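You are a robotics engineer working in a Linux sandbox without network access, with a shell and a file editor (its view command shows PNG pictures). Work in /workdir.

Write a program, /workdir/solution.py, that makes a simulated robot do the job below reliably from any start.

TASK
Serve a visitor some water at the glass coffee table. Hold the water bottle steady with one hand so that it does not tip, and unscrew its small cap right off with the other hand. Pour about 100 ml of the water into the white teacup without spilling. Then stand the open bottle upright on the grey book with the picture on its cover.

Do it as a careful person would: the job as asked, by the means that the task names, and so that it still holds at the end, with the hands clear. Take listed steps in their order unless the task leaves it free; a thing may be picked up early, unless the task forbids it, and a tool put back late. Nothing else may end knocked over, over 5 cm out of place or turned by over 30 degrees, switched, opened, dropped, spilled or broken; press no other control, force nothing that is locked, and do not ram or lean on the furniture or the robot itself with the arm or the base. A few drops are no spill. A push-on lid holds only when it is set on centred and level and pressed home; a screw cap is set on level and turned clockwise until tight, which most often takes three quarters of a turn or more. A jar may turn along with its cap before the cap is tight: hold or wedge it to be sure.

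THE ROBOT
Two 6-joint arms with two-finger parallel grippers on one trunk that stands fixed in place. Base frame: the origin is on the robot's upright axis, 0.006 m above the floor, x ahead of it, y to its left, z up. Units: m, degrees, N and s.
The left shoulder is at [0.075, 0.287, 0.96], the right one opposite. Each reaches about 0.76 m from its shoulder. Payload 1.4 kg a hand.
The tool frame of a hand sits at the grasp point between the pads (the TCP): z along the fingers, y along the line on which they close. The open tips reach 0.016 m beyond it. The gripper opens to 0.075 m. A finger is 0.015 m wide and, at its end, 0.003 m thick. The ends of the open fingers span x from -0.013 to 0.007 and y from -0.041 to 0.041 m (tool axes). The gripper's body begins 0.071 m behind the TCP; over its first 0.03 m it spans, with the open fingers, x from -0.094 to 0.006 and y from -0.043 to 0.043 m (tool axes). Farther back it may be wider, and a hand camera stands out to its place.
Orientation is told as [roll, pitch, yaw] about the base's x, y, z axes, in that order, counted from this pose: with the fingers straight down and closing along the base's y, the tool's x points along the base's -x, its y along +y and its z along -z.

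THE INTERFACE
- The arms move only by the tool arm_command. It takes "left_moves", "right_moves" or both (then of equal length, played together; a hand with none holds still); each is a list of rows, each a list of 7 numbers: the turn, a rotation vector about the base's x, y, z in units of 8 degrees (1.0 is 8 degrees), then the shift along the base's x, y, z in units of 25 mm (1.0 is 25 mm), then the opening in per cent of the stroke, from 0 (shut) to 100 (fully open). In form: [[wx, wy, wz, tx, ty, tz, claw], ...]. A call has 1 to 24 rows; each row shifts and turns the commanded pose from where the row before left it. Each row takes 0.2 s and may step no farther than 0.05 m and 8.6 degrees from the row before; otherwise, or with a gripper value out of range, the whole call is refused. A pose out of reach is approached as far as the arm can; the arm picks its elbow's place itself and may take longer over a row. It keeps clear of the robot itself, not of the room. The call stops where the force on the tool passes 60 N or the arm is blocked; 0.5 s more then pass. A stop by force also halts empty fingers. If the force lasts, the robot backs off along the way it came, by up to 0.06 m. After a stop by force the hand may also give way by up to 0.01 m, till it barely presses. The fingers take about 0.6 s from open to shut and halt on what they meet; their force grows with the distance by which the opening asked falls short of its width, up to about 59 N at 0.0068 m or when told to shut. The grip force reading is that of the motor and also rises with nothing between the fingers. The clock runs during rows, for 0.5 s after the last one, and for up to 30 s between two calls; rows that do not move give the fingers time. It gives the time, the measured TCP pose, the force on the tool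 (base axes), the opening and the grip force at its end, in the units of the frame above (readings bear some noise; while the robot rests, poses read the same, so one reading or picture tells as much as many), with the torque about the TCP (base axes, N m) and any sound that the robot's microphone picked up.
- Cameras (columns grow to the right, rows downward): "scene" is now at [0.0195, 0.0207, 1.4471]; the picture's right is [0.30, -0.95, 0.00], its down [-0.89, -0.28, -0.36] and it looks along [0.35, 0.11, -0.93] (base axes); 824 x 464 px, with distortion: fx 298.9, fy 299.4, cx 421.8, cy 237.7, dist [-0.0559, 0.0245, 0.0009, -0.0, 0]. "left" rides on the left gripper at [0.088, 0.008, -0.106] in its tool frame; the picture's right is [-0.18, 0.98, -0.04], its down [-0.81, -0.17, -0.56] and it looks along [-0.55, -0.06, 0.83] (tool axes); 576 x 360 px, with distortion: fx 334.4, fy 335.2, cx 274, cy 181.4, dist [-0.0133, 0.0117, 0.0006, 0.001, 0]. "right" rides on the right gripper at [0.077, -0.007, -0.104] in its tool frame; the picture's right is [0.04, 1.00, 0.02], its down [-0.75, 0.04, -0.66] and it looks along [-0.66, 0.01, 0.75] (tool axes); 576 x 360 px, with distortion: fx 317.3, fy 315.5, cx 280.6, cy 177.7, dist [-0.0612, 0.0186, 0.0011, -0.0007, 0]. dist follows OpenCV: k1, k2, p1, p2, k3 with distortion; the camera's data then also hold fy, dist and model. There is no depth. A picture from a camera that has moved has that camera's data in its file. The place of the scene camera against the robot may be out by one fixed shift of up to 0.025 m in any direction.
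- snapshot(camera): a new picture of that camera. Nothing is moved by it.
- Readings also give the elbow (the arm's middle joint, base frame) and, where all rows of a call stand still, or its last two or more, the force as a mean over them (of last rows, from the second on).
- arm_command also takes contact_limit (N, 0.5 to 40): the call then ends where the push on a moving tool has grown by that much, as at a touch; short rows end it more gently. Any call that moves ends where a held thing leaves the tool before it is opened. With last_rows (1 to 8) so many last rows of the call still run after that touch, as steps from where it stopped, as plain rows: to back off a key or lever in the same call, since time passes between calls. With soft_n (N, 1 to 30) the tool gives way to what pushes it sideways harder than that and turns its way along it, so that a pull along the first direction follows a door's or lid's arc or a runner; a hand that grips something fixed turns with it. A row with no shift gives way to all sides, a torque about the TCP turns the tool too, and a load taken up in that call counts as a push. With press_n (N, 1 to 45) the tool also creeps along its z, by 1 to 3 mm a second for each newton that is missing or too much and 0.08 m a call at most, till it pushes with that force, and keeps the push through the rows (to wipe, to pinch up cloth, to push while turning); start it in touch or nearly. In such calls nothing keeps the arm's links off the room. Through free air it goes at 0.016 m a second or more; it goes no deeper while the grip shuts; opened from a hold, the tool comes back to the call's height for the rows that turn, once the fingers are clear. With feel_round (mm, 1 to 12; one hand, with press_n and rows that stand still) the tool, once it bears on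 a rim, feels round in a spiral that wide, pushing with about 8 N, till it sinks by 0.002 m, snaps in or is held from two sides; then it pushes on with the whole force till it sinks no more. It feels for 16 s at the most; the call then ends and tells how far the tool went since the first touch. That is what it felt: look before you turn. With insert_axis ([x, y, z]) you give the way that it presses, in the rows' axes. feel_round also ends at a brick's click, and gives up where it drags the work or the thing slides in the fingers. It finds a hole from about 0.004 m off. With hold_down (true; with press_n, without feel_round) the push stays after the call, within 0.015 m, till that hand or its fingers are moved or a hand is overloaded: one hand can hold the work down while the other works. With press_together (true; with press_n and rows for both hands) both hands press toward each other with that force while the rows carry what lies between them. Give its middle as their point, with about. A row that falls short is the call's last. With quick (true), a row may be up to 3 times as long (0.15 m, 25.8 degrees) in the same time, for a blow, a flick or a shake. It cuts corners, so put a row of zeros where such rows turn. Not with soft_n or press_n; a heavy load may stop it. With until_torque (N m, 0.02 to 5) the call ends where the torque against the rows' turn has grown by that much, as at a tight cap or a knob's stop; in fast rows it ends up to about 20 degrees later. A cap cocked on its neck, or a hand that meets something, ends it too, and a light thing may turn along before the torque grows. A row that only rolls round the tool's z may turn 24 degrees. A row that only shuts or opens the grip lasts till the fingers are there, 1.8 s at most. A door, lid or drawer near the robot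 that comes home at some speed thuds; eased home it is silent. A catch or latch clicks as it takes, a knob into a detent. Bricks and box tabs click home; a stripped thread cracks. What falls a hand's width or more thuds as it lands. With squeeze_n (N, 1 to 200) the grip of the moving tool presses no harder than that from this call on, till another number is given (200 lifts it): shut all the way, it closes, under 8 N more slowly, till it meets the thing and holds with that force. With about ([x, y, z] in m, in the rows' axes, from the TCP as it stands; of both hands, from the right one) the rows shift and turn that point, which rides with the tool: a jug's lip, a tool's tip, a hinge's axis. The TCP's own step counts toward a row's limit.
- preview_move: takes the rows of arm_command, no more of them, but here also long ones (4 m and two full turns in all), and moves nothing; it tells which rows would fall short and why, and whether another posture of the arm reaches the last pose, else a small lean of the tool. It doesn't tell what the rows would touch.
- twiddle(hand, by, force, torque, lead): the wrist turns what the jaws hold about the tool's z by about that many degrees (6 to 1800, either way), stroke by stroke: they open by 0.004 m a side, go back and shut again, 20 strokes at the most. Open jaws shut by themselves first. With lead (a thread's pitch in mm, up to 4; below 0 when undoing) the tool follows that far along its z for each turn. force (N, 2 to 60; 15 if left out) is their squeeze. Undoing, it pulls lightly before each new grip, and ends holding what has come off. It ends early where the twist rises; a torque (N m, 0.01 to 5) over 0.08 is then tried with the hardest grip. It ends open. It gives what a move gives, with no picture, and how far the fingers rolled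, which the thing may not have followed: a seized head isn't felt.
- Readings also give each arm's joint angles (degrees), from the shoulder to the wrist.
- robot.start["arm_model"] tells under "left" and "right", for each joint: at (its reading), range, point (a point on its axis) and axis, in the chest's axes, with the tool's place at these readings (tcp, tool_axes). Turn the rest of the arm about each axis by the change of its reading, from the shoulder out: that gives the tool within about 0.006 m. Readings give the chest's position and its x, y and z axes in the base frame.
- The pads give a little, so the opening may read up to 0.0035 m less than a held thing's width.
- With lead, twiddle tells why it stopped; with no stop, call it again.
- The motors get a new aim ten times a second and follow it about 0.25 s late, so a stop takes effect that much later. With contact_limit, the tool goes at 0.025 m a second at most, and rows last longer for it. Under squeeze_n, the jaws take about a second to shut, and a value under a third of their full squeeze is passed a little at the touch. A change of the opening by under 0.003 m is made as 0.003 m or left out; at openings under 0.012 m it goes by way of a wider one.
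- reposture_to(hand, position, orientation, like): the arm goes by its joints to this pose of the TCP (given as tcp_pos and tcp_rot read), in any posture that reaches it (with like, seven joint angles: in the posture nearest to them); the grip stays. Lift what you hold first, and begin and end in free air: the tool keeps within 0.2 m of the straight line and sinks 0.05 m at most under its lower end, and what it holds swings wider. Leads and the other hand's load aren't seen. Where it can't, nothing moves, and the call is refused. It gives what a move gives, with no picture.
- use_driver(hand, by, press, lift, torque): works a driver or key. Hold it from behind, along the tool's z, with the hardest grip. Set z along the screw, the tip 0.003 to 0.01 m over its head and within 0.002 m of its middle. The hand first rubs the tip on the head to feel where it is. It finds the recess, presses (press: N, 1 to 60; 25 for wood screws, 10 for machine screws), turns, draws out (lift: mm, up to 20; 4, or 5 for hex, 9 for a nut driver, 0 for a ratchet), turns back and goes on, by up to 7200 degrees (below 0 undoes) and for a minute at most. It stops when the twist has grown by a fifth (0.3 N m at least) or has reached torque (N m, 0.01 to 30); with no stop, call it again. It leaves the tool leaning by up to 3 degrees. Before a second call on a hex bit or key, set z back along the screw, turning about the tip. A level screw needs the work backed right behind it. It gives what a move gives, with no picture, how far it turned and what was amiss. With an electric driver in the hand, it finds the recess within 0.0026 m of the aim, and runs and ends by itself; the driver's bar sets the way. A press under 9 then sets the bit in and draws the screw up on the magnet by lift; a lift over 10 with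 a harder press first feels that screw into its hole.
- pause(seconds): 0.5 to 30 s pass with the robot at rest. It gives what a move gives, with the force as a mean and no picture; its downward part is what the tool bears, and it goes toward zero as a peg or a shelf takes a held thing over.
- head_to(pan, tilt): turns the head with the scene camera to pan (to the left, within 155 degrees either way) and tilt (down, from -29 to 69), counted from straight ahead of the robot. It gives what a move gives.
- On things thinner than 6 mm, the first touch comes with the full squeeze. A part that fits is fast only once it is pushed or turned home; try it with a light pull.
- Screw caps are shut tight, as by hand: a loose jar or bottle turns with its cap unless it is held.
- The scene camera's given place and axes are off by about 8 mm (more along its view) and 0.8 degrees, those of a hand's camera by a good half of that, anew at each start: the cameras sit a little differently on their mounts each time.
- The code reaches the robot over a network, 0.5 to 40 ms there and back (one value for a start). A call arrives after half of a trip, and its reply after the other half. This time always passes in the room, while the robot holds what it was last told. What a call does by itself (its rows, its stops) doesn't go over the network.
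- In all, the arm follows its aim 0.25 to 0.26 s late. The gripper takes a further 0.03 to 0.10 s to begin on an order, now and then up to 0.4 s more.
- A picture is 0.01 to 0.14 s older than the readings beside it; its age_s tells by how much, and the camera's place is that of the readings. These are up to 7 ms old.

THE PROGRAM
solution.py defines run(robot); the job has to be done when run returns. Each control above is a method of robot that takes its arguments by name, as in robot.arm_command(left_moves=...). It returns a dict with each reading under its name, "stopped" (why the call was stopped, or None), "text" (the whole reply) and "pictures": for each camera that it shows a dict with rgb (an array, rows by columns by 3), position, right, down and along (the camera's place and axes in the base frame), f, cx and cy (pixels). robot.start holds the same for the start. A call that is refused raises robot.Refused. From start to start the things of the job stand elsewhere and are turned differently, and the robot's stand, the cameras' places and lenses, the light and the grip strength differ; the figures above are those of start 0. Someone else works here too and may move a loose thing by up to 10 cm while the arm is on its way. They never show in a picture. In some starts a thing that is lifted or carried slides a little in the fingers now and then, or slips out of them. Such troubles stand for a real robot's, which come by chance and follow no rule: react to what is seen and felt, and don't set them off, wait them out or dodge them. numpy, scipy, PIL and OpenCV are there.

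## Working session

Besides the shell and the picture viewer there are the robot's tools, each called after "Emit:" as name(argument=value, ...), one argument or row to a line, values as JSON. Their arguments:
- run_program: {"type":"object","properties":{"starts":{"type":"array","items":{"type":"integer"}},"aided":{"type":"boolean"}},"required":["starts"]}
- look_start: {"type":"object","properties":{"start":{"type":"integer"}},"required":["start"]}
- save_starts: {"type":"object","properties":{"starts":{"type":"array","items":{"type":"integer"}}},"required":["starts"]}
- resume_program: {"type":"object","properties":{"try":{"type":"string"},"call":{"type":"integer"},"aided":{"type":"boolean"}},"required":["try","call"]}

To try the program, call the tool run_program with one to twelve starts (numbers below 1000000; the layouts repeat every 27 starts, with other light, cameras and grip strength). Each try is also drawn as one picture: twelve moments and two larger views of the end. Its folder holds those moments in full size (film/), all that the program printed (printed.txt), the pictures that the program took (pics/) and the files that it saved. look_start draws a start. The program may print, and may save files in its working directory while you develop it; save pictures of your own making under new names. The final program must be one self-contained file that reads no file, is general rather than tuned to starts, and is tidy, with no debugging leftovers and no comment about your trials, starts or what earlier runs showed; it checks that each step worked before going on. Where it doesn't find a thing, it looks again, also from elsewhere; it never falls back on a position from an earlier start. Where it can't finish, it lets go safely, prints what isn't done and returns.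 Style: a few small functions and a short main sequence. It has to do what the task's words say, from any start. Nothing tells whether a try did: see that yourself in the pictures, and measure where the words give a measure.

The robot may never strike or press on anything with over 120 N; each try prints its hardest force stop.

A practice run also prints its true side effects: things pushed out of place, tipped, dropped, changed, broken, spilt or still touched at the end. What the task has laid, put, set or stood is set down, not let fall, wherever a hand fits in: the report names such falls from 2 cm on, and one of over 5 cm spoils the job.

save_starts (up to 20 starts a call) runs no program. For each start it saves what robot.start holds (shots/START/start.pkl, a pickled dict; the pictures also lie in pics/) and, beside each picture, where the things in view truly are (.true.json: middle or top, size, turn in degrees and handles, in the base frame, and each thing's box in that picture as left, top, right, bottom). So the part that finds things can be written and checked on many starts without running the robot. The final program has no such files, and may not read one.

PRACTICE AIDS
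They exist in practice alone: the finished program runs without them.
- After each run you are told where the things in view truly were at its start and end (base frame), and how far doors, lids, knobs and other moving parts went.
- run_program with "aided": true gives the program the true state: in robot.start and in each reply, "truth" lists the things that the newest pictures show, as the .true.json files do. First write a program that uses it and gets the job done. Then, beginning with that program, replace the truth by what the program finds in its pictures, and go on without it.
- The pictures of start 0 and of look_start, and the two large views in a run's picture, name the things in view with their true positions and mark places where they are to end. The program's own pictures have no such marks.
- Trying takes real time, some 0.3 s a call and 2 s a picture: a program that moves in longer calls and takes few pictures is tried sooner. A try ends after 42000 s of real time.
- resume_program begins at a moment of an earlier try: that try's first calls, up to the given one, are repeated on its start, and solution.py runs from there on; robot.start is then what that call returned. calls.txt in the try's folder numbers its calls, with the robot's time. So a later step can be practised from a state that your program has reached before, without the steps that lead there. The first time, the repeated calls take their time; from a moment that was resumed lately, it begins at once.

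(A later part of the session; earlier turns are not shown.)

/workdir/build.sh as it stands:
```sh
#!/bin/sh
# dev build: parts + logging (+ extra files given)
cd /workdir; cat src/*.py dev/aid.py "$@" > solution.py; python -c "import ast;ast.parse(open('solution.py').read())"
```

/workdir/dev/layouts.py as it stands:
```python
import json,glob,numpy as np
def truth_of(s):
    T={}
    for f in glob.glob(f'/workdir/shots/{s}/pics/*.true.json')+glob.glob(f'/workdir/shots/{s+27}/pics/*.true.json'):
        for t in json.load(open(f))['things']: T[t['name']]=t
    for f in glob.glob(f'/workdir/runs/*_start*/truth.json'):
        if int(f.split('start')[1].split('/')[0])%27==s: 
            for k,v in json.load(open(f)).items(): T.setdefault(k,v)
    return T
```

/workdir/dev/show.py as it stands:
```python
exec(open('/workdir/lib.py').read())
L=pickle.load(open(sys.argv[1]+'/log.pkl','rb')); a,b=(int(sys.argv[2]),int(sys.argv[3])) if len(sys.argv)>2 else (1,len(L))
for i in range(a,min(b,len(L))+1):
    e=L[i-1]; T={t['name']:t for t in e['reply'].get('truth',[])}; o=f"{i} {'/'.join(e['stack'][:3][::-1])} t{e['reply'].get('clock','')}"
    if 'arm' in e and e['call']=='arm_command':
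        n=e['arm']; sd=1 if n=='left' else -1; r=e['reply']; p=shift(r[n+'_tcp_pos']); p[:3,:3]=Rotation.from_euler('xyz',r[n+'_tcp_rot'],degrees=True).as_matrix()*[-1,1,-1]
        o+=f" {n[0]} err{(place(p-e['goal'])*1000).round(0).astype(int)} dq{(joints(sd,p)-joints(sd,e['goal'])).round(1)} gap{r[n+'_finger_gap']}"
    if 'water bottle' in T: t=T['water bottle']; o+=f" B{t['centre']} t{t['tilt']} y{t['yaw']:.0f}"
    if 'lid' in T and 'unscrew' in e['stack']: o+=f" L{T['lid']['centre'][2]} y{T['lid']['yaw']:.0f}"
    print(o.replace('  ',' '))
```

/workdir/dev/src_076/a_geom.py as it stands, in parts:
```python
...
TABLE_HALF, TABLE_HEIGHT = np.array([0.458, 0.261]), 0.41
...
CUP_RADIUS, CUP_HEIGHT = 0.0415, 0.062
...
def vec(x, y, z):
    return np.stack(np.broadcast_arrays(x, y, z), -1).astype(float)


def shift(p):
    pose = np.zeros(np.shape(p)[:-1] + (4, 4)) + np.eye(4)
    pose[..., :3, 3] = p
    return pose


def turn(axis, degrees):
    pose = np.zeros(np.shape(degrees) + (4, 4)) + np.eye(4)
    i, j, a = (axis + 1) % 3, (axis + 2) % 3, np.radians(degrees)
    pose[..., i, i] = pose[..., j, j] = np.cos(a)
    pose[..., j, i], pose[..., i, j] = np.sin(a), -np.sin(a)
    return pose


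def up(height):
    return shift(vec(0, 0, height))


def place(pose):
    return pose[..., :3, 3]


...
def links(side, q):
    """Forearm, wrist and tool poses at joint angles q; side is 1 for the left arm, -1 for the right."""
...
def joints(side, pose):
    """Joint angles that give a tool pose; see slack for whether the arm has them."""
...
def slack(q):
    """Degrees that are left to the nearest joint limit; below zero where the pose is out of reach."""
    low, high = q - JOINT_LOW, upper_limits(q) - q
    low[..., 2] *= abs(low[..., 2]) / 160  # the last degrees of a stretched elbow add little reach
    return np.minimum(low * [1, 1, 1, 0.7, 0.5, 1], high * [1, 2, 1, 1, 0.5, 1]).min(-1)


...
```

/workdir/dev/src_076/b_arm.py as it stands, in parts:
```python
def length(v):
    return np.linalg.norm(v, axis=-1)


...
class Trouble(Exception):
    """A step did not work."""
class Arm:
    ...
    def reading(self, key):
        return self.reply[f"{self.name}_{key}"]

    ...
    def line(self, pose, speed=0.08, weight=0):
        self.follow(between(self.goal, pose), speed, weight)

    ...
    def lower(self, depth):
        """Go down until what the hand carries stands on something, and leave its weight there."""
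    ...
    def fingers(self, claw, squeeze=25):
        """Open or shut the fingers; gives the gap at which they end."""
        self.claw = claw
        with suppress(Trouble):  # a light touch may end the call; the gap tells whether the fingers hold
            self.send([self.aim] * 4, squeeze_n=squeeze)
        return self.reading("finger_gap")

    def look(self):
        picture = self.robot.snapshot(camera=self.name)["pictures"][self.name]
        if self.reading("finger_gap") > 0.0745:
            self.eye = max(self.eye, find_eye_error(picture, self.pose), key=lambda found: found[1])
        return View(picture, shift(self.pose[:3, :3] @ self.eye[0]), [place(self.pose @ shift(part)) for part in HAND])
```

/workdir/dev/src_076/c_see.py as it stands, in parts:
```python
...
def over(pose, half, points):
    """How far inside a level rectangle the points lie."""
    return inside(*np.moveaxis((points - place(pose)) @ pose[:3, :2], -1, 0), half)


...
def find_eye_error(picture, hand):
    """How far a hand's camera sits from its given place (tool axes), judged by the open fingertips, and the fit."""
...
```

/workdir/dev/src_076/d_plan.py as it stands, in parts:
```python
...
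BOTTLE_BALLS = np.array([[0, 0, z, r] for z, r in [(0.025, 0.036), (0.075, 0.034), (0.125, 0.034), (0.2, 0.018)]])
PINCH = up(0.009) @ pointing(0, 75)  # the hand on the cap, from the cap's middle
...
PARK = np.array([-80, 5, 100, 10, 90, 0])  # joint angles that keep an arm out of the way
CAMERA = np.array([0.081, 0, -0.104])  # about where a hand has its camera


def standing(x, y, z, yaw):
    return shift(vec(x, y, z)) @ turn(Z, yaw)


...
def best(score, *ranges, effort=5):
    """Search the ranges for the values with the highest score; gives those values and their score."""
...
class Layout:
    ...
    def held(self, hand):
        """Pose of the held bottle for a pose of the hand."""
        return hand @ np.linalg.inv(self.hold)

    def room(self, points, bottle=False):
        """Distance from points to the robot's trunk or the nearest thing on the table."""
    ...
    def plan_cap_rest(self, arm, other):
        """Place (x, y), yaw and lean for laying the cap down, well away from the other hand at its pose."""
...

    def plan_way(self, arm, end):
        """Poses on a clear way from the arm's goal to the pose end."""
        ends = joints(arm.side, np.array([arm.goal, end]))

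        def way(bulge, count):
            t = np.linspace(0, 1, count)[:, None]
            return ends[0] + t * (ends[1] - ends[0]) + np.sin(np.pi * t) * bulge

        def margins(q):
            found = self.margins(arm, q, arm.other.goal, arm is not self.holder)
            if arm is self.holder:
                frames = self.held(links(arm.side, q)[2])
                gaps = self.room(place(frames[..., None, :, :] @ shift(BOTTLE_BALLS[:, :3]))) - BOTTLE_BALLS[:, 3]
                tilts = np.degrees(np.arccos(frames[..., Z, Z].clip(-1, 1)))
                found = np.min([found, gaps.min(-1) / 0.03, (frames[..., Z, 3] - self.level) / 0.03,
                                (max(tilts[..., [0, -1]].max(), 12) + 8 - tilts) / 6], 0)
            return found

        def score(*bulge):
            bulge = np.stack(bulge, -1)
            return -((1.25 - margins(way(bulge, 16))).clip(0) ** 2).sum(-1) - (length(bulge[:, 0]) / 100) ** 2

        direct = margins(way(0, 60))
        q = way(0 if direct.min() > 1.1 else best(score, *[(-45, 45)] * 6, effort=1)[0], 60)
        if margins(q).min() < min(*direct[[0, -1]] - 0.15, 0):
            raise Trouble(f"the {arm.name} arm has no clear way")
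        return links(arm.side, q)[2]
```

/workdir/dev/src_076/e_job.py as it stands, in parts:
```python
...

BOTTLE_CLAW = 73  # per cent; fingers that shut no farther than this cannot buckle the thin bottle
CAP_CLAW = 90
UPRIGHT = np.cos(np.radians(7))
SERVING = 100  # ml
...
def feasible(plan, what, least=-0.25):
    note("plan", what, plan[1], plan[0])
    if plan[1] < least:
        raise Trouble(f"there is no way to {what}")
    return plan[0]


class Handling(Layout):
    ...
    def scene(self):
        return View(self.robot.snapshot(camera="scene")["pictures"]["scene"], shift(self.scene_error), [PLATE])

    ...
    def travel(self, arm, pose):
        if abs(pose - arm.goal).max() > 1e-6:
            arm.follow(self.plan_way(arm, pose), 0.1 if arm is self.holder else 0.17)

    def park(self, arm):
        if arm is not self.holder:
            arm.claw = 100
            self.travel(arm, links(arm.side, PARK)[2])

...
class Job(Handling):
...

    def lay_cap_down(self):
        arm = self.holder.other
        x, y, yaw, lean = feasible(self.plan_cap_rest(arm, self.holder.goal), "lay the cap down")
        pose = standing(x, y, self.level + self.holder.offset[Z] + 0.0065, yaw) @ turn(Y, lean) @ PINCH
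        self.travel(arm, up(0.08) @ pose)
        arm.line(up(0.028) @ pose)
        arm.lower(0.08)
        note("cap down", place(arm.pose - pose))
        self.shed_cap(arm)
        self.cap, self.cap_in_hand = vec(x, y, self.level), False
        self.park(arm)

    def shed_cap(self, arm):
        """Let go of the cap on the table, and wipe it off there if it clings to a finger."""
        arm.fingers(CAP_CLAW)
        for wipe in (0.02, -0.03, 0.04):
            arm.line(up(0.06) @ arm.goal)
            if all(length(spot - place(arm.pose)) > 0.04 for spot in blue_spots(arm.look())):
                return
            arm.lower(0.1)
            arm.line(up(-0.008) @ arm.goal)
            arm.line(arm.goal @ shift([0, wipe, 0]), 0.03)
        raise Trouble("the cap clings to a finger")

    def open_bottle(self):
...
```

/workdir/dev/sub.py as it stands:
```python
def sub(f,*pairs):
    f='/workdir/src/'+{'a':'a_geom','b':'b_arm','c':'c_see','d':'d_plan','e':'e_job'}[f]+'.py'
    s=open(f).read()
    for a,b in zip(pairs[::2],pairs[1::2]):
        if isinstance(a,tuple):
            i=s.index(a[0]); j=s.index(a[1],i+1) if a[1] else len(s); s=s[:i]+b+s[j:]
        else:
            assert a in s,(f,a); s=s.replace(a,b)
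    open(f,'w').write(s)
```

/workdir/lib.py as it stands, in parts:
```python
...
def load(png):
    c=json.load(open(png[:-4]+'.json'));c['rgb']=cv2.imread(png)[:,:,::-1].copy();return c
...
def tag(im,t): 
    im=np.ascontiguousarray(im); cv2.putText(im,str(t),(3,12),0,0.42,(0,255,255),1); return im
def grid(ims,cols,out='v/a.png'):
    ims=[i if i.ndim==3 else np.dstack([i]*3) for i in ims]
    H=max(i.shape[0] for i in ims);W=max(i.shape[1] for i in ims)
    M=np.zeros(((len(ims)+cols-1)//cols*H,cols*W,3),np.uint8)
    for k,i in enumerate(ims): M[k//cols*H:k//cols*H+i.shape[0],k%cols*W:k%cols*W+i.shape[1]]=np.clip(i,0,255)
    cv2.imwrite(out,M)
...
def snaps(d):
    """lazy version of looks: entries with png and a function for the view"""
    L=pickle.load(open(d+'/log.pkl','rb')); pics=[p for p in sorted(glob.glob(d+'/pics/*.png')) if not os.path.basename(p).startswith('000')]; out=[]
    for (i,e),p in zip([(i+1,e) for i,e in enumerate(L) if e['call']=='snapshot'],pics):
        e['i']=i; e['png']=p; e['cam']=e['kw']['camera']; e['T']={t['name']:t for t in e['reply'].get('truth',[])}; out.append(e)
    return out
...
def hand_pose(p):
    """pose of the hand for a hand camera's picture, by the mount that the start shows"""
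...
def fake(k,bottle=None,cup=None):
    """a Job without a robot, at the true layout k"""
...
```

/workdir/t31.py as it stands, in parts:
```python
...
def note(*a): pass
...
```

View /workdir/v/a.png

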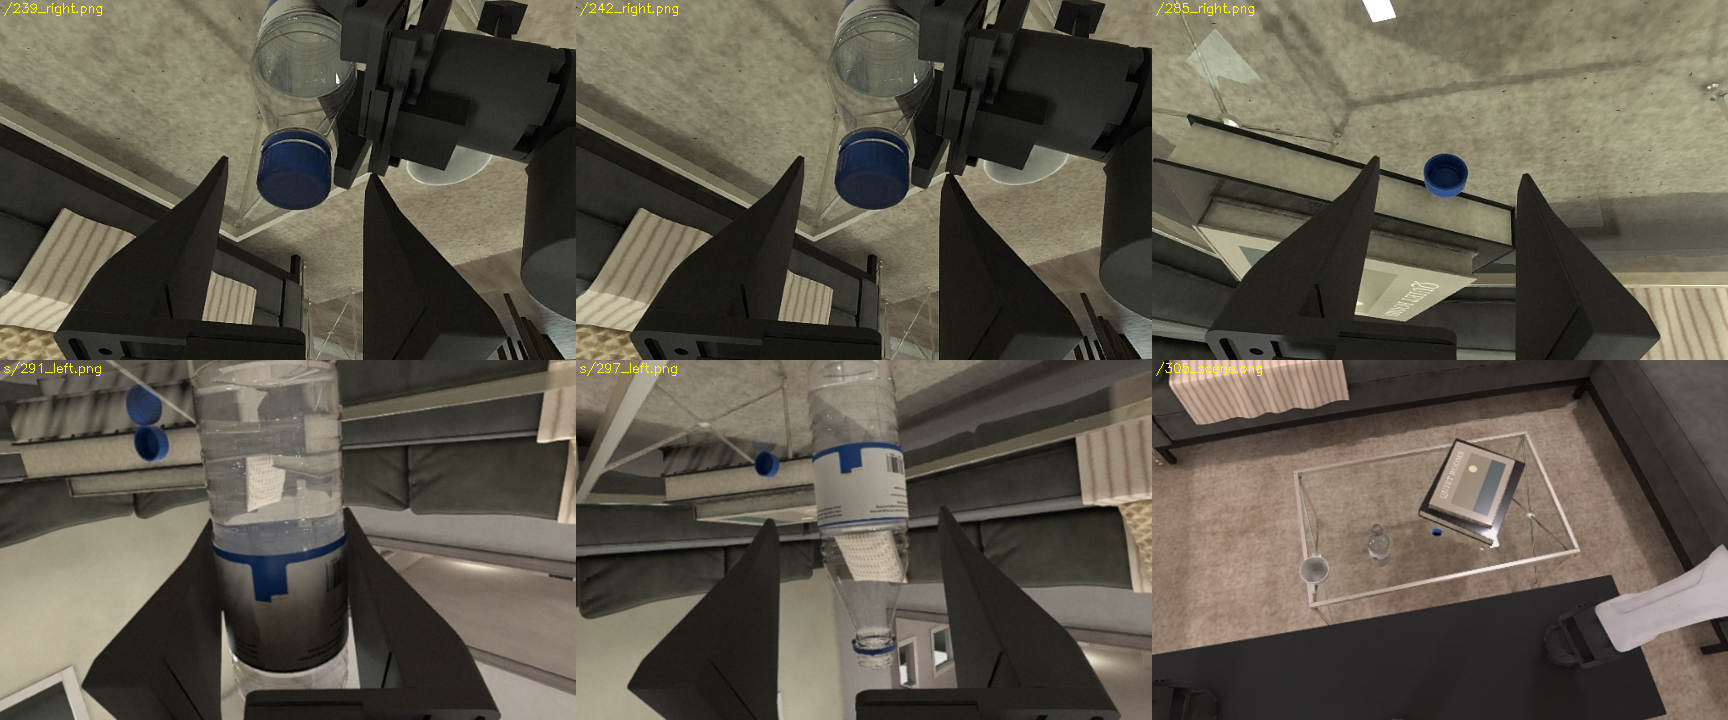

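```bash
cd /workdir && cat > dev/x_j.py <<'P'

def _run(robot):
    job = Job(robot)
    free = job.cap_is_free
    def spy(arm):
        arm.look(); ok = free(arm); arm.look(); return ok
    job.cap_is_free = spy
    try: job.open_bottle()
    except Trouble as t: print(t)
    job.holder.other.look(); job.scene()
P
./build.sh dev/x_j.py
```

```text
(no output)
```

Emit:
run_program(
  starts=[178],
  aided=true,
)

```text
start 178: the program ran to its end; ended at 315 s after 273 calls; force stops 0; side effects: water bottle is still touched; picture: runs/078_start178/film.png
truly, at the start (base frame, m): water bottle middle [0.488, -0.051, 0.51], turned 112.0 degrees; teacup middle [0.418, 0.175, 0.435], turned 170.0 degrees; grey design book middle [0.648, -0.377, 0.458], turned -33.0 degrees; lid middle [0.488, -0.051, 0.614], turned 112.0 degrees
truly, at the end (base frame, m): water bottle middle [0.458, -0.033, 0.51], turned -173.0 degrees; grey design book middle [0.648, -0.377, 0.458], turned -33.0 degrees; lid middle [0.446, -0.213, 0.41], turned -13.0 degrees; glass coffee table middle [0.608, -0.228, 0.202], turned -88.0 degrees; grey design book cover middle [0.649, -0.376, 0.469], turned to -0.0 degrees (shut 0.0, open 175.0); black photo book cover middle [0.646, -0.385, 0.444], turned to -0.0 degrees (shut 0.0, open 175.0); black photo book middle [0.647, -0.384, 0.424], turned 145.0 degrees
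truly, parts that move: grey design book cover turns from 0 (shut) to 175 (open) degrees: -0 at the start, -0 to -0 on the way, -0 at the end; black photo book cover turns from 0 (shut) to 175 (open) degrees: -0 at the start, -0 to -0 on the way, -0 at the end
```

```bash
cd /workdir; grep 'stroke\|pull\|plan\|held\|hold\|slip' runs/078_start178/notes.txt | cut -c1-120; cat > t53.py <<'P'
exec(open('lib.py').read())
S=[e for e in snaps('runs/078_start178') if 'spy' in e['stack']]
grid([tag(cv2.imread(e['png'])[60:330,130:450],e['i']) for e in S],4)
P
python t53.py; grep -h stroke runs/0[67]*/notes.txt | awk '{printf "%s ", $3*1000}'
```

```text
67 held [ 0.4857 -0.0456  0.4045] [ 0.0007 -0.      0.0739] 0.0568 14.1
73 hold 0.77 [0.2] [0.6]
73 plan reach the bottle with both hands 0.6557 [  0.4549  -0.0289  72.1658 -22.1205  84.1303]
76 hold 0.58 [1.7] [0.8]
101 hold 0.58 [1.2] [1.4]
109 plan reach the bottle with both hands 0.6064 [  0.4598  -0.0303 173.6716 -25.933   77.8291]
160 held [ 0.4548 -0.0386  0.4064] [-0.0026 -0.0001  0.0701] 0.0568 14.9
161 plan reach the cap 0.6165 [  0.4548  -0.0386 147.5817 -25.933   77.7768]
181 stroke 0.0304 [ 0.0091  0.0017 -0.0041] [-0.0009  0.001  -0.004 ]
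184 pull 0.0013 0.0568
202 stroke 0.0304 [ 0.0045  0.0061 -0.0047] [-0.0029  0.0018 -0.0051]
205 pull 0.001 0.0568
227 stroke 0.0307 [ 0.0099  0.0038 -0.0035] [ 0.0002  0.0013 -0.0012]
230 pull 0.0142 0.0568
232 pull 0.0274 0.0568
235 plan lay the cap down 1.0415 [  0.4405  -0.2161 -22.586   -4.2505]
30.4 30.8 30.8 30.8 31 31.2 30.4 30.4 30.8 30.4 30.7 30.7 30.4 30.6 30.6 30.7 30.7 30.9 30.4 30.6 30.8 30.6 30.6 30.6 30.6 30.8 31 30.7 31.1 30.7 30.4 30.4 31 30.4 30.6 30.6 30.6 30.8 30.8 30.8 30.8 30.8 30.4 30.8 30.4 29.4 29.2 29.6 29.8 30.7 30.4 30.5 30.7 30.8 30.6 30.7 31 30.4 28.6 30.4 30.6 30.7 30.6 30.4 30.8 30.8 30.4 30.9 30.9 30.4 30.7 30.9 30.1 30.6 30.1 29.4 29 29.4 30.6 30.3 30.4 29.6 30.7 29.6 30.7 30.7 30.7 30.4 30.4 30.7 
```

View /workdir/v/a.png

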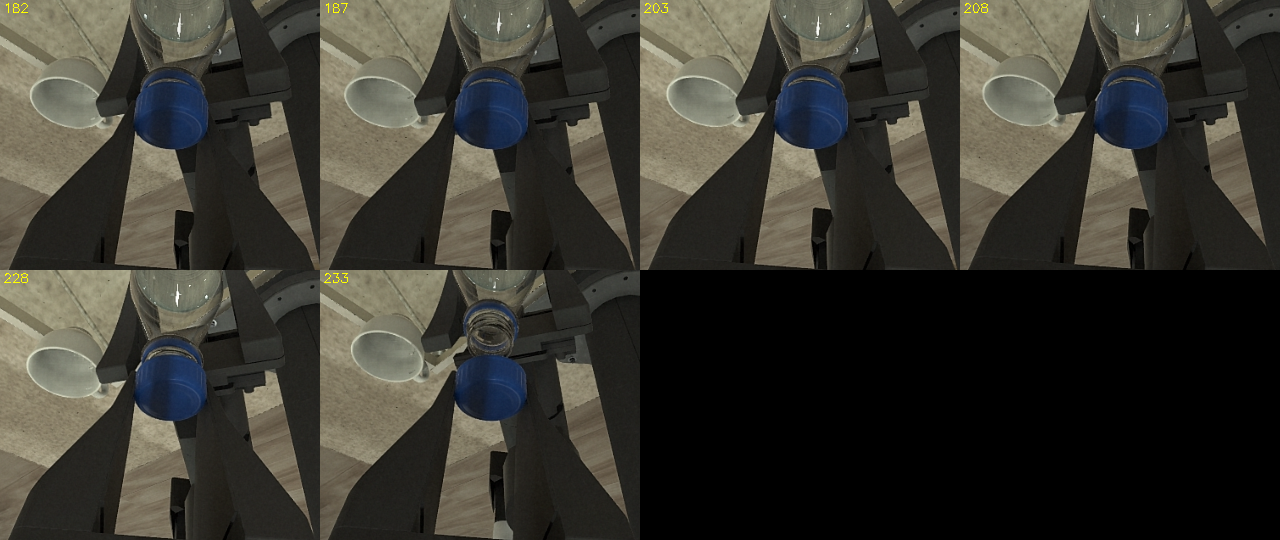

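```bash
cd /workdir && cat > t54.py <<'P'
exec(open('lib.py').read())
for d in sorted(glob.glob('runs/0*')):
    n=int(d[5:8])
    if not os.path.exists(d+'/log.pkl') or n<25: continue
    L=pickle.load(open(d+'/log.pkl','rb')); o=''; cap=None; arm=None
    for i,e in enumerate(L):
        if e['call']!='arm_command' or not {'unscrew','lay_cap_down'}&set(e['stack']): continue
        s=[x for x in e['stack'] if x not in('send','follow','line','travel')]
        if s[:2]==['fingers','pinch_cap']: arm=e['arm']; o+=f" | {e['reply'][arm+'_finger_gap']*1e3:.1f}"
        elif arm==e['arm'] and e['reply'][arm+'_finger_gap']<0.04:
            g=f"{e['reply'][arm+'_finger_gap']*1e3:.1f}"
            if not o.endswith(g): o+=f" {s[0][0]}{g}"
    if o: print(d[5:],o)
P
python t54.py; ls runs/076_start178/.link | wc -l
```

```text
025_start0  | 30.6 | 30.6 | 30.2
025_start17  | 30.8 | 30.8 | 30.8
025_start21  | 29.5 | 30.6 | 30.2
025_start5  | 31.1 u30.8 | 29.9 u29.8 c29.6 | 29.9 u29.8 l29.2 l29.1
025_start9  | 30.7 c30.6 | 30.8 u31.0 | 30.6 l30.5
026_start0  | 30.4 c30.6 | 30.6 | 30.7 u30.9 c30.7
026_start17  | 30.4 | 30.4 | 30.4 | 30.4 | 30.8
026_start2  | 30.8 | 30.7 | 30.6 l30.5 l30.6 l30.5
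026_start23  | 30.4 | 30.8 | 30.8 l30.4
026_start24  | 30.4 | 30.8 | 31.1 u30.8
028_start13  | 30.6 | 30.6 | 30.6
028_start15  | 29.5 | 30.5 | 30.7
028_start17  | 30.8 | 30.4 | 30.4
028_start23  | 30.4 | 30.4 | 30.4
028_start24  | 30.8 | 31.1 u30.8 | 31.1
028_start6  | 30.6 u30.4 c30.6 | 30.4 u29.9 | 30.4 u29.7
029_start11  | 30.1 | 30.4 | 30.4 l30.1
029_start13  | 30.6 | 30.6 u30.3 | 30.6 l30.3
029_start18  | 30.4 | 29.8 | 30.4
029_start20  | 31.0 c30.8 | 30.6 | 30.8
029_start24  | 30.8 | 30.8 | 31.1 u30.8
029_start26  | 30.8 c30.6 | 30.6 | 30.6
038_start55  | 29.9 u29.7 | 30.6 u29.7 | 30.4 u30.1
038_start57  | 30.2 | 30.2 | 30.6 u30.5 c30.4
038_start58  | 30.8 | 30.4 c30.6 | 30.6
038_start61  | 30.8 u30.6 | 30.6 | 30.6 l30.4
038_start62  | 30.8 | 26.6 | 28.7
038_start64  | 30.7 c30.4 | 30.4 | 30.7
038_start66  | 30.4 | 30.4 | 30.4
038_start68  | 30.5 u30.4 | 30.4 | 30.6
038_start70  | 30.1 | 30.2 | 30.6
038_start73  | 30.7 c30.3 | 30.7 | 31.4 u31.1
038_start76  | 30.6 | 30.6 | 30.6
038_start79  | 30.9 u30.3 | 31.8 u30.6 c30.3 | 32.1 u31.2
041_start117  | 30.8 | 31.2 | 30.8
062_start135  | 30.4 | 30.8 | 30.8
062_start136  | 30.8 | 31.5 u31.0 | 31.7 u31.2
062_start137  | 30.4 | 30.4 | 30.8 l30.4
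062_start142  | 30.4 | 30.7 | 30.7
062_start143  | 30.4 | 30.6 | 30.6
062_start144  | 30.7 | 30.7 | 30.9
062_start149  | 30.4 | 30.7 u30.6 c30.7 | 30.8 l30.7
062_start152  | 30.6 | 30.6 | 30.6
062_start157  | 30.6 | 30.8 | 30.8 u31.0 l30.8
062_start158  | 30.7 | 31.1 | 30.7 l30.4
062_start160  | 31.0 u30.4 | 31.3 u30.4 | 31.6 u31.0 l30.4
069_start11  | 30.4 | 30.6 | 30.6
069_start114  | 30.8 u30.6 c30.4 | 31.6 u30.8 | 31.0 u30.8
069_start117  | 30.8 | 30.8 | 30.8
069_start137  | 30.8 u30.4 c30.8 | 30.8 | 30.4
069_start141  | 30.2 u29.4 | 29.8 u29.2 | 30.2 u29.6
069_start3  | 29.8 | 30.7 | 30.7 u30.4
078_start178  | 30.4 | 30.4 | 30.7 l30.4
908
```

```bash
cd /workdir && grep ' eye' runs/076_start178/notes.txt runs/078_start178/notes.txt; cat > t55.py <<'P'
exec(open('lib.py').read())
S=snaps('runs/078_start178'); last=None
for e in S:
    if e['cam']=='right' and e.get('eye') is not None and (last is None or e['eye'][1]!=last): last=e['eye'][1]; print(e['i'],e['eye'])
for d in ['runs/076_start178','runs/078_start178']:
  for p in sorted(glob.glob(d+'/pics/*right.png'))[1:9]:
    print(p[5:],find_eye_error(load(p),hand_pose(p)))
ps=[p for p in sorted(glob.glob('runs/076_start178/pics/*right.png')) if 187<int(os.path.basename(p)[:3])<245]
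S=[e for e in snaps('runs/078_start178') if 'pinch_cap' in e['stack']]
grid([tag(cv2.imread(p)[60:260,170:410],p[-13:-9]) for p in ps]+[tag(cv2.imread(e['png'])[60:260,170:410],'rep'+str(e['i'])) for e in S],6)
P
python t55.py
```

```text
runs/076_start178/notes.txt:10 eye left 0.9041 [-0.0001  0.0029  0.004 ]
runs/076_start178/notes.txt:10 eye right 0.7599 [ 0.0014  0.0036 -0.0014]
runs/076_start178/notes.txt:13 eye right 0.7599 [ 0.0014  0.0036 -0.0014]
runs/076_start178/notes.txt:16 eye right 0.7924 [ 0.0012  0.0036 -0.0016]
runs/078_start178/notes.txt:10 eye left 0.9041 [-0.0001  0.0029  0.004 ]
runs/078_start178/notes.txt:10 eye right 0.7599 [ 0.0014  0.0036 -0.0014]
runs/078_start178/notes.txt:13 eye right 0.7599 [ 0.0014  0.0036 -0.0014]
runs/078_start178/notes.txt:16 eye right 0.8025 [ 0.0013  0.0036 -0.0015]
13 (array([ 0.0014,  0.0036, -0.0014]), np.float64(0.7598865621168609))
24 (array([ 0.0013,  0.0036, -0.0015]), np.float64(0.8025210500097845))
076_start178/pics/002_right.png (array([ 0.0013,  0.0035, -0.0009]), np.float64(0.7609633186467281))
076_start178/pics/016_right.png (array([-0.0006, -0.0004, -0.0133]), np.float64(0.30941742173603887))
076_start178/pics/020_right.png (array([ 0.0016,  0.0034, -0.002 ]), np.float64(0.788337573150983))
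076_start178/pics/030_right.png (array([ 0.0013,  0.0033, -0.0015]), np.float64(0.5410926208581078))
076_start178/pics/034_right.png (array([-0.0009,  0.0017,  0.0066]), np.float64(0.5320327645545676))
076_start178/pics/038_right.png (array([ 0.0012,  0.0037, -0.0002]), np.float64(0.7602400729010377))
076_start178/pics/041_right.png (array([0.001 , 0.0039, 0.0003]), np.float64(0.8039029558776473))
076_start178/pics/082_right.png (array([ 0.0194,  0.0003, -0.0157]), np.float64(0.6222443029962881))
078_start178/pics/002_right.png (array([ 0.0013,  0.0035, -0.0009]), np.float64(0.7609633186467281))
078_start178/pics/016_right.png (array([0.0051, 0.0045, 0.009 ]), np.float64(0.31230608942657795))
078_start178/pics/020_right.png (array([ 0.0015,  0.0034, -0.0021]), np.float64(0.7947531746178789))
078_start178/pics/030_right.png (array([0.0003, 0.005 , 0.0039]), np.float64(0.5990094859318165))
078_start178/pics/034_right.png (array([0.0009, 0.0041, 0.0009]), np.float64(0.6493371218622095))
078_start178/pics/038_right.png (array([0.    , 0.0054, 0.0051]), np.float64(0.6215323217294607))
078_start178/pics/041_right.png (array([0.0002, 0.0052, 0.0046]), np.float64(0.6347201727692819))
078_start178/pics/081_right.png (array([ 0.0182,  0.0001, -0.0122]), np.float64(0.6112846970914978))
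```

View /workdir/v/a.png

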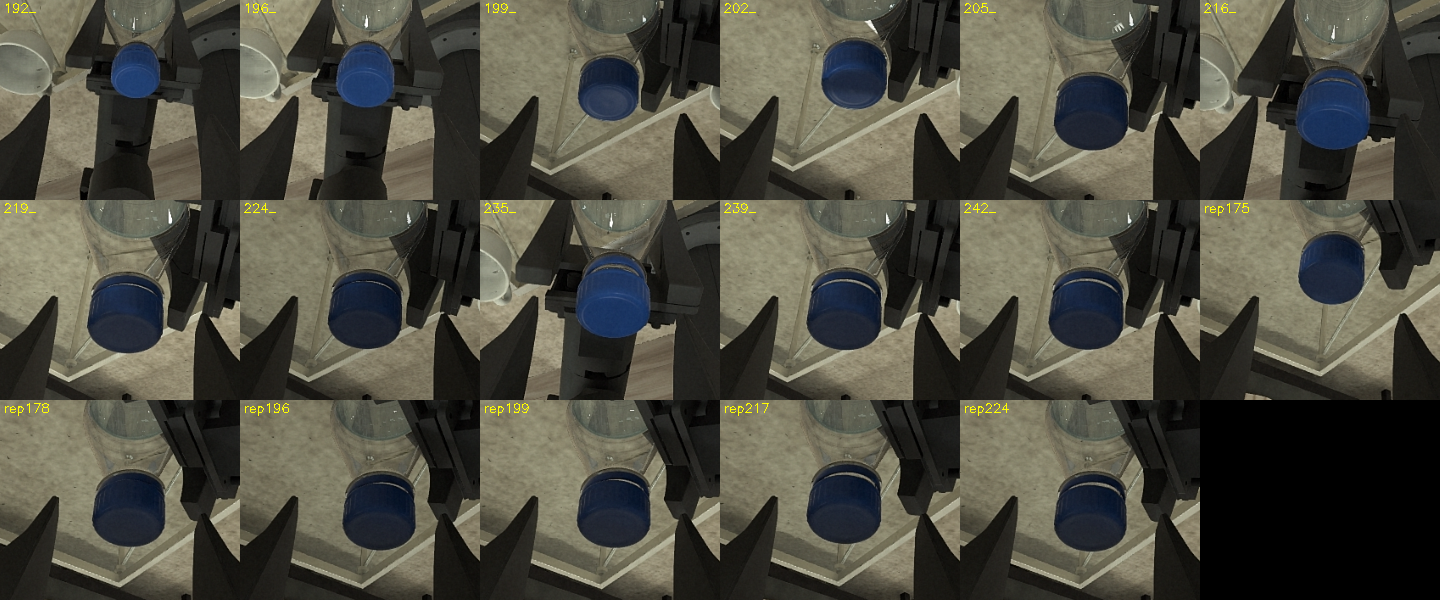

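```bash
cd /workdir && python dev/show.py runs/078_start178 234 243 | cut -c1-110; cat > dev/x_k.py <<'P'
def run(robot):
    r = robot.arm_command(right_moves=[[0] * 6 + [100]] * 8); print(r["right_tcp_pos"], [l for l in r["text"].split("\n") if "heard" in l])
    robot.pause(seconds=3)
    print([t for t in robot.snapshot(camera="right")["truth"] if t["name"] == "lid"])
P
cp dev/x_k.py solution.py
```

```text
234 line/follow/send t B[0.457, -0.033, 0.51] t0 y-173 L0.646 y128
235 line/follow/send t282.3 r err[-1 0 -3] dq[-0.  0.7 -0.6 0.4 -0.2 -0.2] gap0.0307 B[0.457, -0.033, 0.51] t0
236 travel/follow/send t B[0.457, -0.033, 0.51] t0 y-173
237 travel/follow/send t288.9 r err[4 1 5] dq[-0. -0.7 -0.7 1.3 -0.7 -2.5] gap0.0304 B[0.457, -0.033, 0.51] t0
238 travel/follow/send t B[0.457, -0.033, 0.51] t0 y-173
239 travel/follow/send t289.6 r err[-1 -1 -1] dq[-0.2 0.3 -0.4 0.4 -0.1 -0.3] gap0.0304 B[0.457, -0.033, 0.51]
240 line/follow/send t B[0.457, -0.033, 0.51] t0 y-173
241 line/follow/send t291.4 r err[3 0 0] dq[-0.  0.2 -0.9 0.5 0.1 -0. ] gap0.0304 B[0.457, -0.033, 0.51] t0 y-
242 lay_cap_down/lower/send t B[0.457, -0.033, 0.51] t0 y-173
243 lay_cap_down/lower/send t292.4 r err[ 3 1 -1] dq[ 0.  0.4 -1.1 0.6 0.1 0. ] gap0.0304 B[0.458, -0.033, 0.5
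```

Emit:
resume_program(
  try="078_start178",
  call=239,
  aided=true,
)

```text
start 178: the program ran to its end; ended at 296 s after 3 calls; force stops 0; side effects: water bottle is still touched; picture: runs/079_start178/film.png
truly, at the start (base frame, m): water bottle middle [0.488, -0.051, 0.51], turned 112.0 degrees; teacup middle [0.418, 0.175, 0.435], turned 170.0 degrees; grey design book middle [0.648, -0.377, 0.458], turned -33.0 degrees; lid middle [0.488, -0.051, 0.614], turned 112.0 degrees
truly, at the end (base frame, m): water bottle middle [0.457, -0.033, 0.51], turned -173.0 degrees; teacup middle [0.418, 0.175, 0.435], turned 170.0 degrees; grey design book middle [0.648, -0.377, 0.458], turned -33.0 degrees; lid middle [0.424, -0.252, 0.41], turned -21.0 degrees; glass coffee table middle [0.608, -0.228, 0.202], turned -88.0 degrees; grey design book cover middle [0.649, -0.376, 0.469], turned to -0.0 degrees (shut 0.0, open 175.0); black photo book cover middle [0.646, -0.385, 0.444], turned to -0.0 degrees (shut 0.0, open 175.0); black photo book middle [0.647, -0.384, 0.424], turned 145.0 degrees
truly, parts that move: grey design book cover turns from 0 (shut) to 175 (open) degrees: -0 at the start, -0 to -0 on the way, -0 at the end; black photo book cover turns from 0 (shut) to 175 (open) degrees: -0 at the start, -0 to -0 on the way, -0 at the end
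[0.4385, -0.2172, 0.4995] []
[{'name': 'lid', 'centre': [0.424, -0.252, 0.41], 'size': [0.032, 0.032, 0.013], 'yaw': -21.0, 'tilt': 0, 'foot_top_z': [0.404, 0.417]}]
```

```bash
cd /workdir && cat > t56.py <<'P'
exec(open('lib.py').read())
for d in sorted(glob.glob('runs/0*')):
    n=int(d[5:8])
    if not os.path.exists(d+'/log.pkl') or n not in (62,69,78): continue
    L=pickle.load(open(d+'/log.pkl','rb')); P={}
    for i,e in enumerate(L):
        if e['call']!='arm_command' or 'travel' not in e['stack'] or 'world' not in e: continue
        key='cap' if 'lay_cap_down' in e['stack'] and 'park' not in e['stack'] else [s for s in e['stack'] if s in('fetch','bring_to_cup','pass_to','stand_on_book')][0][:5] if e['load'] and 'put_down' not in e['stack'] else None
        if not key: continue
        rows=np.array(e['kw'][e['arm']+'_moves']); p=place(e['aim'])+np.cumsum(rows[:,3:6]*.025,0)
        P.setdefault(key,[]).append(p); w=e['world']
    o=''
    for k,p in P.items():
        p=np.vstack(p); o+=f" | {k} rows{len(p)} len{length(np.diff(p,axis=0)).sum():.2f}/{length(p[0]-p[-1]):.2f} in{over(w['table'],TABLE_HALF,p).min():.2f} z{p[:,2].max()-w['table'][2,3]:.2f}"
    print(d[5:],o)
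P
python t56.py
```

```text
062_start135  | cap rows31 len0.47/0.22 in0.08 z0.27 | bring rows47 len0.94/0.49 in-0.08 z0.23 | pass_ rows40 len0.78/0.37 in-0.12 z0.17 | stand rows59 len0.91/0.44 in-0.00 z0.26
062_start136  | fetch rows49 len0.84/0.15 in0.10 z0.41 | cap rows19 len0.54/0.43 in0.09 z0.26 | bring rows49 len0.99/0.38 in-0.01 z0.38 | pass_ rows19 len0.31/0.30 in0.06 z0.15 | stand rows32 len0.53/0.35 in0.11 z0.28
062_start137  | fetch rows27 len0.49/0.25 in0.07 z0.26 | cap rows28 len0.41/0.39 in0.08 z0.28 | bring rows47 len0.93/0.23 in-0.05 z0.52 | pass_ rows42 len0.83/0.23 in-0.05 z0.46 | stand rows95 len1.75/0.58 in-0.01 z0.52
062_start141 
062_start142  | fetch rows15 len0.26/0.16 in0.11 z0.29 | cap rows13 len0.34/0.29 in0.07 z0.29 | bring rows24 len0.43/0.11 in0.10 z0.26 | stand rows50 len0.44/0.36 in0.19 z0.25
062_start143  | fetch rows30 len0.45/0.12 in0.14 z0.26 | cap rows27 len0.33/0.26 in0.11 z0.27 | bring rows29 len0.50/0.23 in-0.00 z0.30 | pass_ rows29 len0.48/0.26 in0.02 z0.24 | stand rows50 len0.63/0.44 in0.16 z0.25
062_start144  | fetch rows23 len0.39/0.07 in0.09 z0.17 | cap rows20 len0.59/0.31 in0.06 z0.37 | bring rows24 len0.41/0.07 in0.17 z0.23 | stand rows76 len0.81/0.47 in0.16 z0.30
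062_start149  | fetch rows33 len0.50/0.27 in0.11 z0.25 | cap rows24 len0.54/0.22 in-0.10 z0.28 | bring rows20 len0.33/0.22 in0.05 z0.19 | stand rows31 len0.52/0.41 in0.05 z0.23
062_start152  | fetch rows36 len0.50/0.12 in0.03 z0.29 | cap rows18 len0.53/0.52 in0.07 z0.29 | bring rows23 len0.44/0.33 in0.07 z0.24 | stand rows38 len0.68/0.58 in0.07 z0.25
062_start157  | fetch rows25 len0.43/0.20 in0.09 z0.24 | cap rows17 len0.48/0.24 in0.09 z0.32 | bring rows15 len0.14/0.13 in0.14 z0.18 | stand rows41 len0.69/0.37 in0.15 z0.23
062_start158  | fetch rows18 len0.33/0.18 in0.07 z0.17 | cap rows18 len0.52/0.27 in0.09 z0.33 | bring rows43 len0.84/0.24 in-0.01 z0.50 | pass_ rows17 len0.19/0.11 in0.01 z0.21 | stand rows52 len0.75/0.56 in0.07 z0.26
062_start160  | fetch rows24 len0.46/0.26 in0.08 z0.19 | cap rows21 len0.49/0.35 in0.04 z0.27 | bring rows22 len0.40/0.23 in0.07 z0.19 | stand rows67 len1.06/0.44 in0.09 z0.35
069_start11  | fetch rows43 len0.75/0.23 in0.09 z0.40 | cap rows19 len0.56/0.38 in0.07 z0.27 | bring rows52 len1.03/0.54 in-0.02 z0.39 | pass_ rows31 len0.59/0.40 in-0.01 z0.19 | stand rows25 len0.40/0.33 in0.14 z0.25
069_start114  | fetch rows39 len0.74/0.39 in0.08 z0.42 | cap rows17 len0.30/0.23 in0.08 z0.28 | bring rows57 len1.14/0.64 in0.02 z0.43 | stand rows43 len0.81/0.60 in0.04 z0.29
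069_start117  | fetch rows29 len0.56/0.08 in0.08 z0.25 | cap rows15 len0.42/0.30 in0.05 z0.28 | bring rows20 len0.32/0.07 in0.19 z0.22 | stand rows54 len0.78/0.46 in0.13 z0.29
069_start137  | fetch rows44 len0.83/0.22 in0.07 z0.36 | cap rows25 len0.64/0.38 in0.05 z0.28 | bring rows34 len0.67/0.24 in-0.05 z0.41 | pass_ rows24 len0.47/0.31 in-0.05 z0.46
069_start141  | fetch rows41 len0.78/0.38 in0.08 z0.58 | cap rows16 len0.34/0.25 in0.07 z0.28 | bring rows62 len1.24/0.57 in-0.03 z0.46 | stand rows44 len0.81/0.58 in-0.02 z0.27
069_start3  | fetch rows15 len0.26/0.24 in0.13 z0.26 | cap rows16 len0.45/0.40 in0.08 z0.28 | bring rows30 len0.58/0.46 in0.01 z0.21 | pass_ rows32 len0.58/0.37 in0.02 z0.22 | stand rows24 len0.39/0.31 in0.13 z0.27
078_start178 
```

```bash
cd /workdir && diff -r src dev/src_076 && echo same; ./final.sh
```

```text
same
unused []
undefined set()
long plan_way 27
long pour 31
1418 lines; over 120: []
[]
```

```bash
cd /workdir && cat > t57.py <<'P'
exec(open('lib.py').read())
cases=[]
for d in sorted(glob.glob('runs/06[29]*')):
    if not os.path.exists(d+'/log.pkl'): continue
    L=pickle.load(open(d+'/log.pkl','rb')); last={}
    for i,e in enumerate(L):
        if e['call']!='arm_command' or 'world' not in e: continue
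        a=e['arm']; prev=last.get(a); last[a]=e['goal']
        if 'travel' not in e['stack'] or prev is None or abs(prev-e['goal']).max()<1e-9 or 'put_down' in e['stack'] or 'fetch_by_cap' in e['stack']: continue
        cap='lay_cap_down' in e['stack'] and 'park' not in e['stack']
        if cap or e['load']: cases.append((d[5:],cap,a,prev,e['goal'],e['other'],e['world']))
pickle.dump(cases,open('dev/carries.pkl','wb')); print(len(cases))
P
python t57.py; cat > t58.py <<'P'
exec(open('lib.py').read())
cases=pickle.load(open('dev/carries.pkl','rb'))
def plan_way(self, arm, end, W, EFF):
    ends = joints(arm.side, np.array([arm.goal, end]))
    def way(bulge, count):
        t = np.linspace(0, 1, count)[:, None]
        return ends[0] + t * (ends[1] - ends[0]) + np.sin(np.pi * t) * bulge
    def margins(q):
        found = self.margins(arm, q, arm.other.goal, arm is not self.holder)
        if arm is self.holder:
            frames = self.held(links(arm.side, q)[2])
            gaps = self.room(place(frames[..., None, :, :] @ shift(BOTTLE_BALLS[:, :3]))) - BOTTLE_BALLS[:, 3]
            tilts = np.degrees(np.arccos(frames[..., Z, Z].clip(-1, 1)))
            found = np.min([found, gaps.min(-1) / 0.03, (frames[..., Z, 3] - self.level) / 0.03,
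                            (max(tilts[..., [0, -1]].max(), 12) + 8 - tilts) / 6], 0)
        return found
    def score(*bulge):
        bulge = np.stack(bulge, -1); q=way(bulge,16); p=place(links(arm.side,q)[2])
        return -((1.25 - margins(q)).clip(0) ** 2).sum(-1) - (length(bulge[:, 0]) / 100) ** 2 - W[0]*length(np.diff(p,axis=1)).sum(-1) + W[1]*over(self.table,TABLE_HALF-0.05,p).clip(max=0).sum(-1)
    direct = margins(way(0, 60))
    q = way(0 if direct.min() > 1.1 and not W[0] else best(score, *[(-45, 45)] * 6, effort=EFF)[0], 60)
    m=margins(q); return links(arm.side, q)[2], m.min()-min(*direct[[0,-1]],1.1), m[8:-8].min()
for W,EFF in [((0,0),1),((3,0),1),((3,1),1),((8,2),1)]:
    R=[]; t=time.time()
    for name,cap,a,start,end,other,w in cases:
        j=fake(0); j.table,j.book,j.cup,j.bottle=w['table'],w['book'],w['cup'],w['bottle']
        arm=j.arms[a=='right']; arm.goal=start; arm.other.goal=other; j.holder=arm.other if cap else arm
        P,dm,mm=plan_way(j,arm,end,W,EFF); p=place(P)
        R.append((length(np.diff(p,axis=0)).sum(),length(p[0]-p[-1]),p[:,2].max()-j.level,over(j.table,TABLE_HALF,p).min(),dm,mm))
    R=np.array(R); print(W,'len,straight,zmax,in,dm,mid',R.mean(0).round(2),'max',R.max(0)[:3].round(2),'min',R.min(0)[3:].round(2),round((time.time()-t)/len(R),2))
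P
python t58.py
```

```text
85
(0, 0) len,straight,zmax,in,dm,mid [0.47 0.26 0.26 0.08 0.01 1.34] max [1.16 0.62 0.43] min [-0.13 -0.88 -0.08] 0.8
(3, 0) len,straight,zmax,in,dm,mid [0.31 0.26 0.22 0.09 0.01 1.19] max [0.71 0.62 0.38] min [-0.06 -0.97 -0.17] 0.92
(3, 1) len,straight,zmax,in,dm,mid [0.31 0.26 0.22 0.09 0.01 1.21] max [0.72 0.62 0.41] min [-0.05 -0.92 -0.12] 0.92
(8, 2) len,straight,zmax,in,dm,mid [0.3  0.26 0.21 0.1  0.01 1.15] max [0.68 0.62 0.38] min [-0.05 -0.92 -0.12] 0.9
```

```bash
cd /workdir && python - <<'P'
exec(open('dev/sub.py').read())
sub('d', ('    def plan_way(self, arm, end):',None),
'''    def way_margins(self, arm, q):
        """Margin of each posture on a way; a carried bottle has to stay clear of things and must not tilt."""
        margins = self.margins(arm, q, arm.other.goal, arm is not self.holder)
        if arm is not self.holder:
            return margins
        frames = self.held(links(arm.side, q)[2])
        gaps = self.room(place(frames[..., None, :, :] @ shift(BOTTLE_BALLS[:, :3]))) - BOTTLE_BALLS[:, 3]
        tilts = np.degrees(np.arccos(frames[..., Z, Z].clip(-1, 1)))
        return np.min([margins, gaps.min(-1) / 0.03, (frames[..., Z, 3] - self.level) / CUP_HEIGHT,
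                       (max(tilts[..., [0, -1]].max(), 12) + 8 - tilts) / 6], 0)

    def plan_way(self, arm, end):
        """Poses on a clear way from the arm's goal to the pose end; with something in the hand, on a short one."""
        ends, laden = joints(arm.side, np.array([arm.goal, end])), arm.claw < CAP_CLAW

        def way(bulge, count):
            t = np.linspace(0, 1, count)[:, None]
            return ends[0] + t * (ends[1] - ends[0]) + np.sin(np.pi * t) * bulge

        def score(*bulge):
            bulge = np.stack(bulge, -1)
            q = way(bulge, 16)
            far = length(np.diff(place(links(arm.side, q)[2]), axis=1)).sum(-1) if laden else 0
            tight = ((1.25 - self.way_margins(arm, q)).clip(0) ** 2).sum(-1)
            return -tight - 2.5 * far - (length(bulge[:, 0]) / 100) ** 2

        direct = self.way_margins(arm, way(0, 60))
        q = way(0 if direct.min() > 1.1 and not laden else best(score, *[(-45, 45)] * 6, effort=1)[0], 60)
        if self.way_margins(arm, q).min() < min(*direct[[0, -1]] - 0.15, 0):
            raise Trouble(f"the {arm.name} arm has no clear way")
        return links(arm.side, q)[2]
''',
'CAMERA = np.array([0.081, 0, -0.104])  # about where a hand has its camera\n',
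'''CAMERA = np.array([0.081, 0, -0.104])  # about where a hand has its camera
BOTTLE_CLAW = 73  # per cent; fingers that shut no farther than this cannot buckle the thin bottle
CAP_CLAW = 90  # per cent; fingers that are open round the cap
''')
sub('e','''BOTTLE_CLAW = 73  # per cent; fingers that shut no farther than this cannot buckle the thin bottle
CAP_CLAW = 90
''','',
('    def lay_cap_down(self):','    def shed_cap'),
'''    def lay_cap_down(self):
        arm = self.holder.other
        if arm.reading("finger_gap") > 0.01 and arm.fingers(0, 18) > 0.01:
            x, y, yaw, lean = feasible(self.plan_cap_rest(arm, self.holder.goal), "lay the cap down")
            pose = standing(x, y, self.level + self.holder.offset[Z] + 0.0065, yaw) @ turn(Y, lean) @ PINCH
            self.travel(arm, up(0.08) @ pose)
            arm.line(up(0.028) @ pose)
            arm.lower(0.08)
            note("cap down", place(arm.pose - pose))
            self.shed_cap(arm)
        else:
            print("The cap has slipped out of the fingers.")
        self.cap, self.cap_in_hand = vec(*place(arm.pose)[:2], self.level), False
        self.park(arm)

''')
P
grep -n "def free_other_hand" -A 22 src/e_job.py
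```

```text
587:    def free_other_hand(self):
588-        for arm in self.arms:
589-            if arm is not self.holder and self.cap_in_hand:
590-                self.lay_cap_down()
591-            elif arm is not self.holder and arm.claw < 100 and arm is not self.beside:
592-                self.leave_cap(arm)
593-            elif arm is not self.beside:
594-                self.park(arm)
595-
596-    def clear_away(self):
597-        """Put down what the hands hold, and take both arms out of the way."""
598-        self.setbacks += 1
599-        actions = [self.free_other_hand] + [self.put_down] * bool(self.holder) + [self.let_go] * bool(self.beside)
600-        for action in actions + [self.park_both]:
601-            try:
602-                action()
603-            except (Trouble, self.robot.Refused) as trouble:
604-                print("Trouble while clearing away:", trouble)
605-
606-
607-def run(robot):
608-    job = Job(robot)
609-    to_do = {"opening the bottle": job.open_bottle, "pouring the water": job.pour,
```

```bash
cd /workdir && python - <<'P'
exec(open('dev/sub.py').read())
sub('e','if arm.reading("finger_gap") > 0.01 and arm.fingers(0, 18) > 0.01:','if arm.fingers(0, 18) > 0.01:')
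P
cat > t59.py <<'P'
exec(open('lib.py').read())
cases=pickle.load(open('dev/carries.pkl','rb'))
R=[]
for name,cap,a,start,end,other,w in cases:
    j=fake(0); j.table,j.book,j.cup,j.bottle=w['table'],w['book'],w['cup'],w['bottle']
    arm=j.arms[a=='right']; arm.goal=start; arm.other.goal=other; j.holder=arm.other if cap else arm; arm.claw=0
    try: P=j.plan_way(arm,end)
    except Trouble as t: print(name,cap,t); continue
    p=place(P); q=joints(arm.side,P); m=j.way_margins(arm,q); m2=j.margins(arm,q,other,cap)
    R.append((length(np.diff(p,axis=0)).sum(),p[:,2].max()-j.level,over(j.table,TABLE_HALF,p).min(),m.min()))
    if m.min()<min(m[0],m[-1],0.5)-0.05: print(name,cap,m[::6].round(1),m2[::6].round(1),slack(q)[::6].round())
R=np.array(R); print(R.mean(0),R.max(0),R.min(0))
P
python t59.py
```

```text
062_start137 False the right arm has no clear way
[0.3237 0.2274 0.0949 0.7195] [0.7131 0.3187 0.2557 1.3509] [ 0.0262  0.1791 -0.0502 -0.0695]
```

```bash
cd /workdir && ./final.sh && cp -r src dev/src_080 && ./build.sh
```

```text
unused []
undefined set()
long pour 31
1425 lines; over 120: []
[]
```

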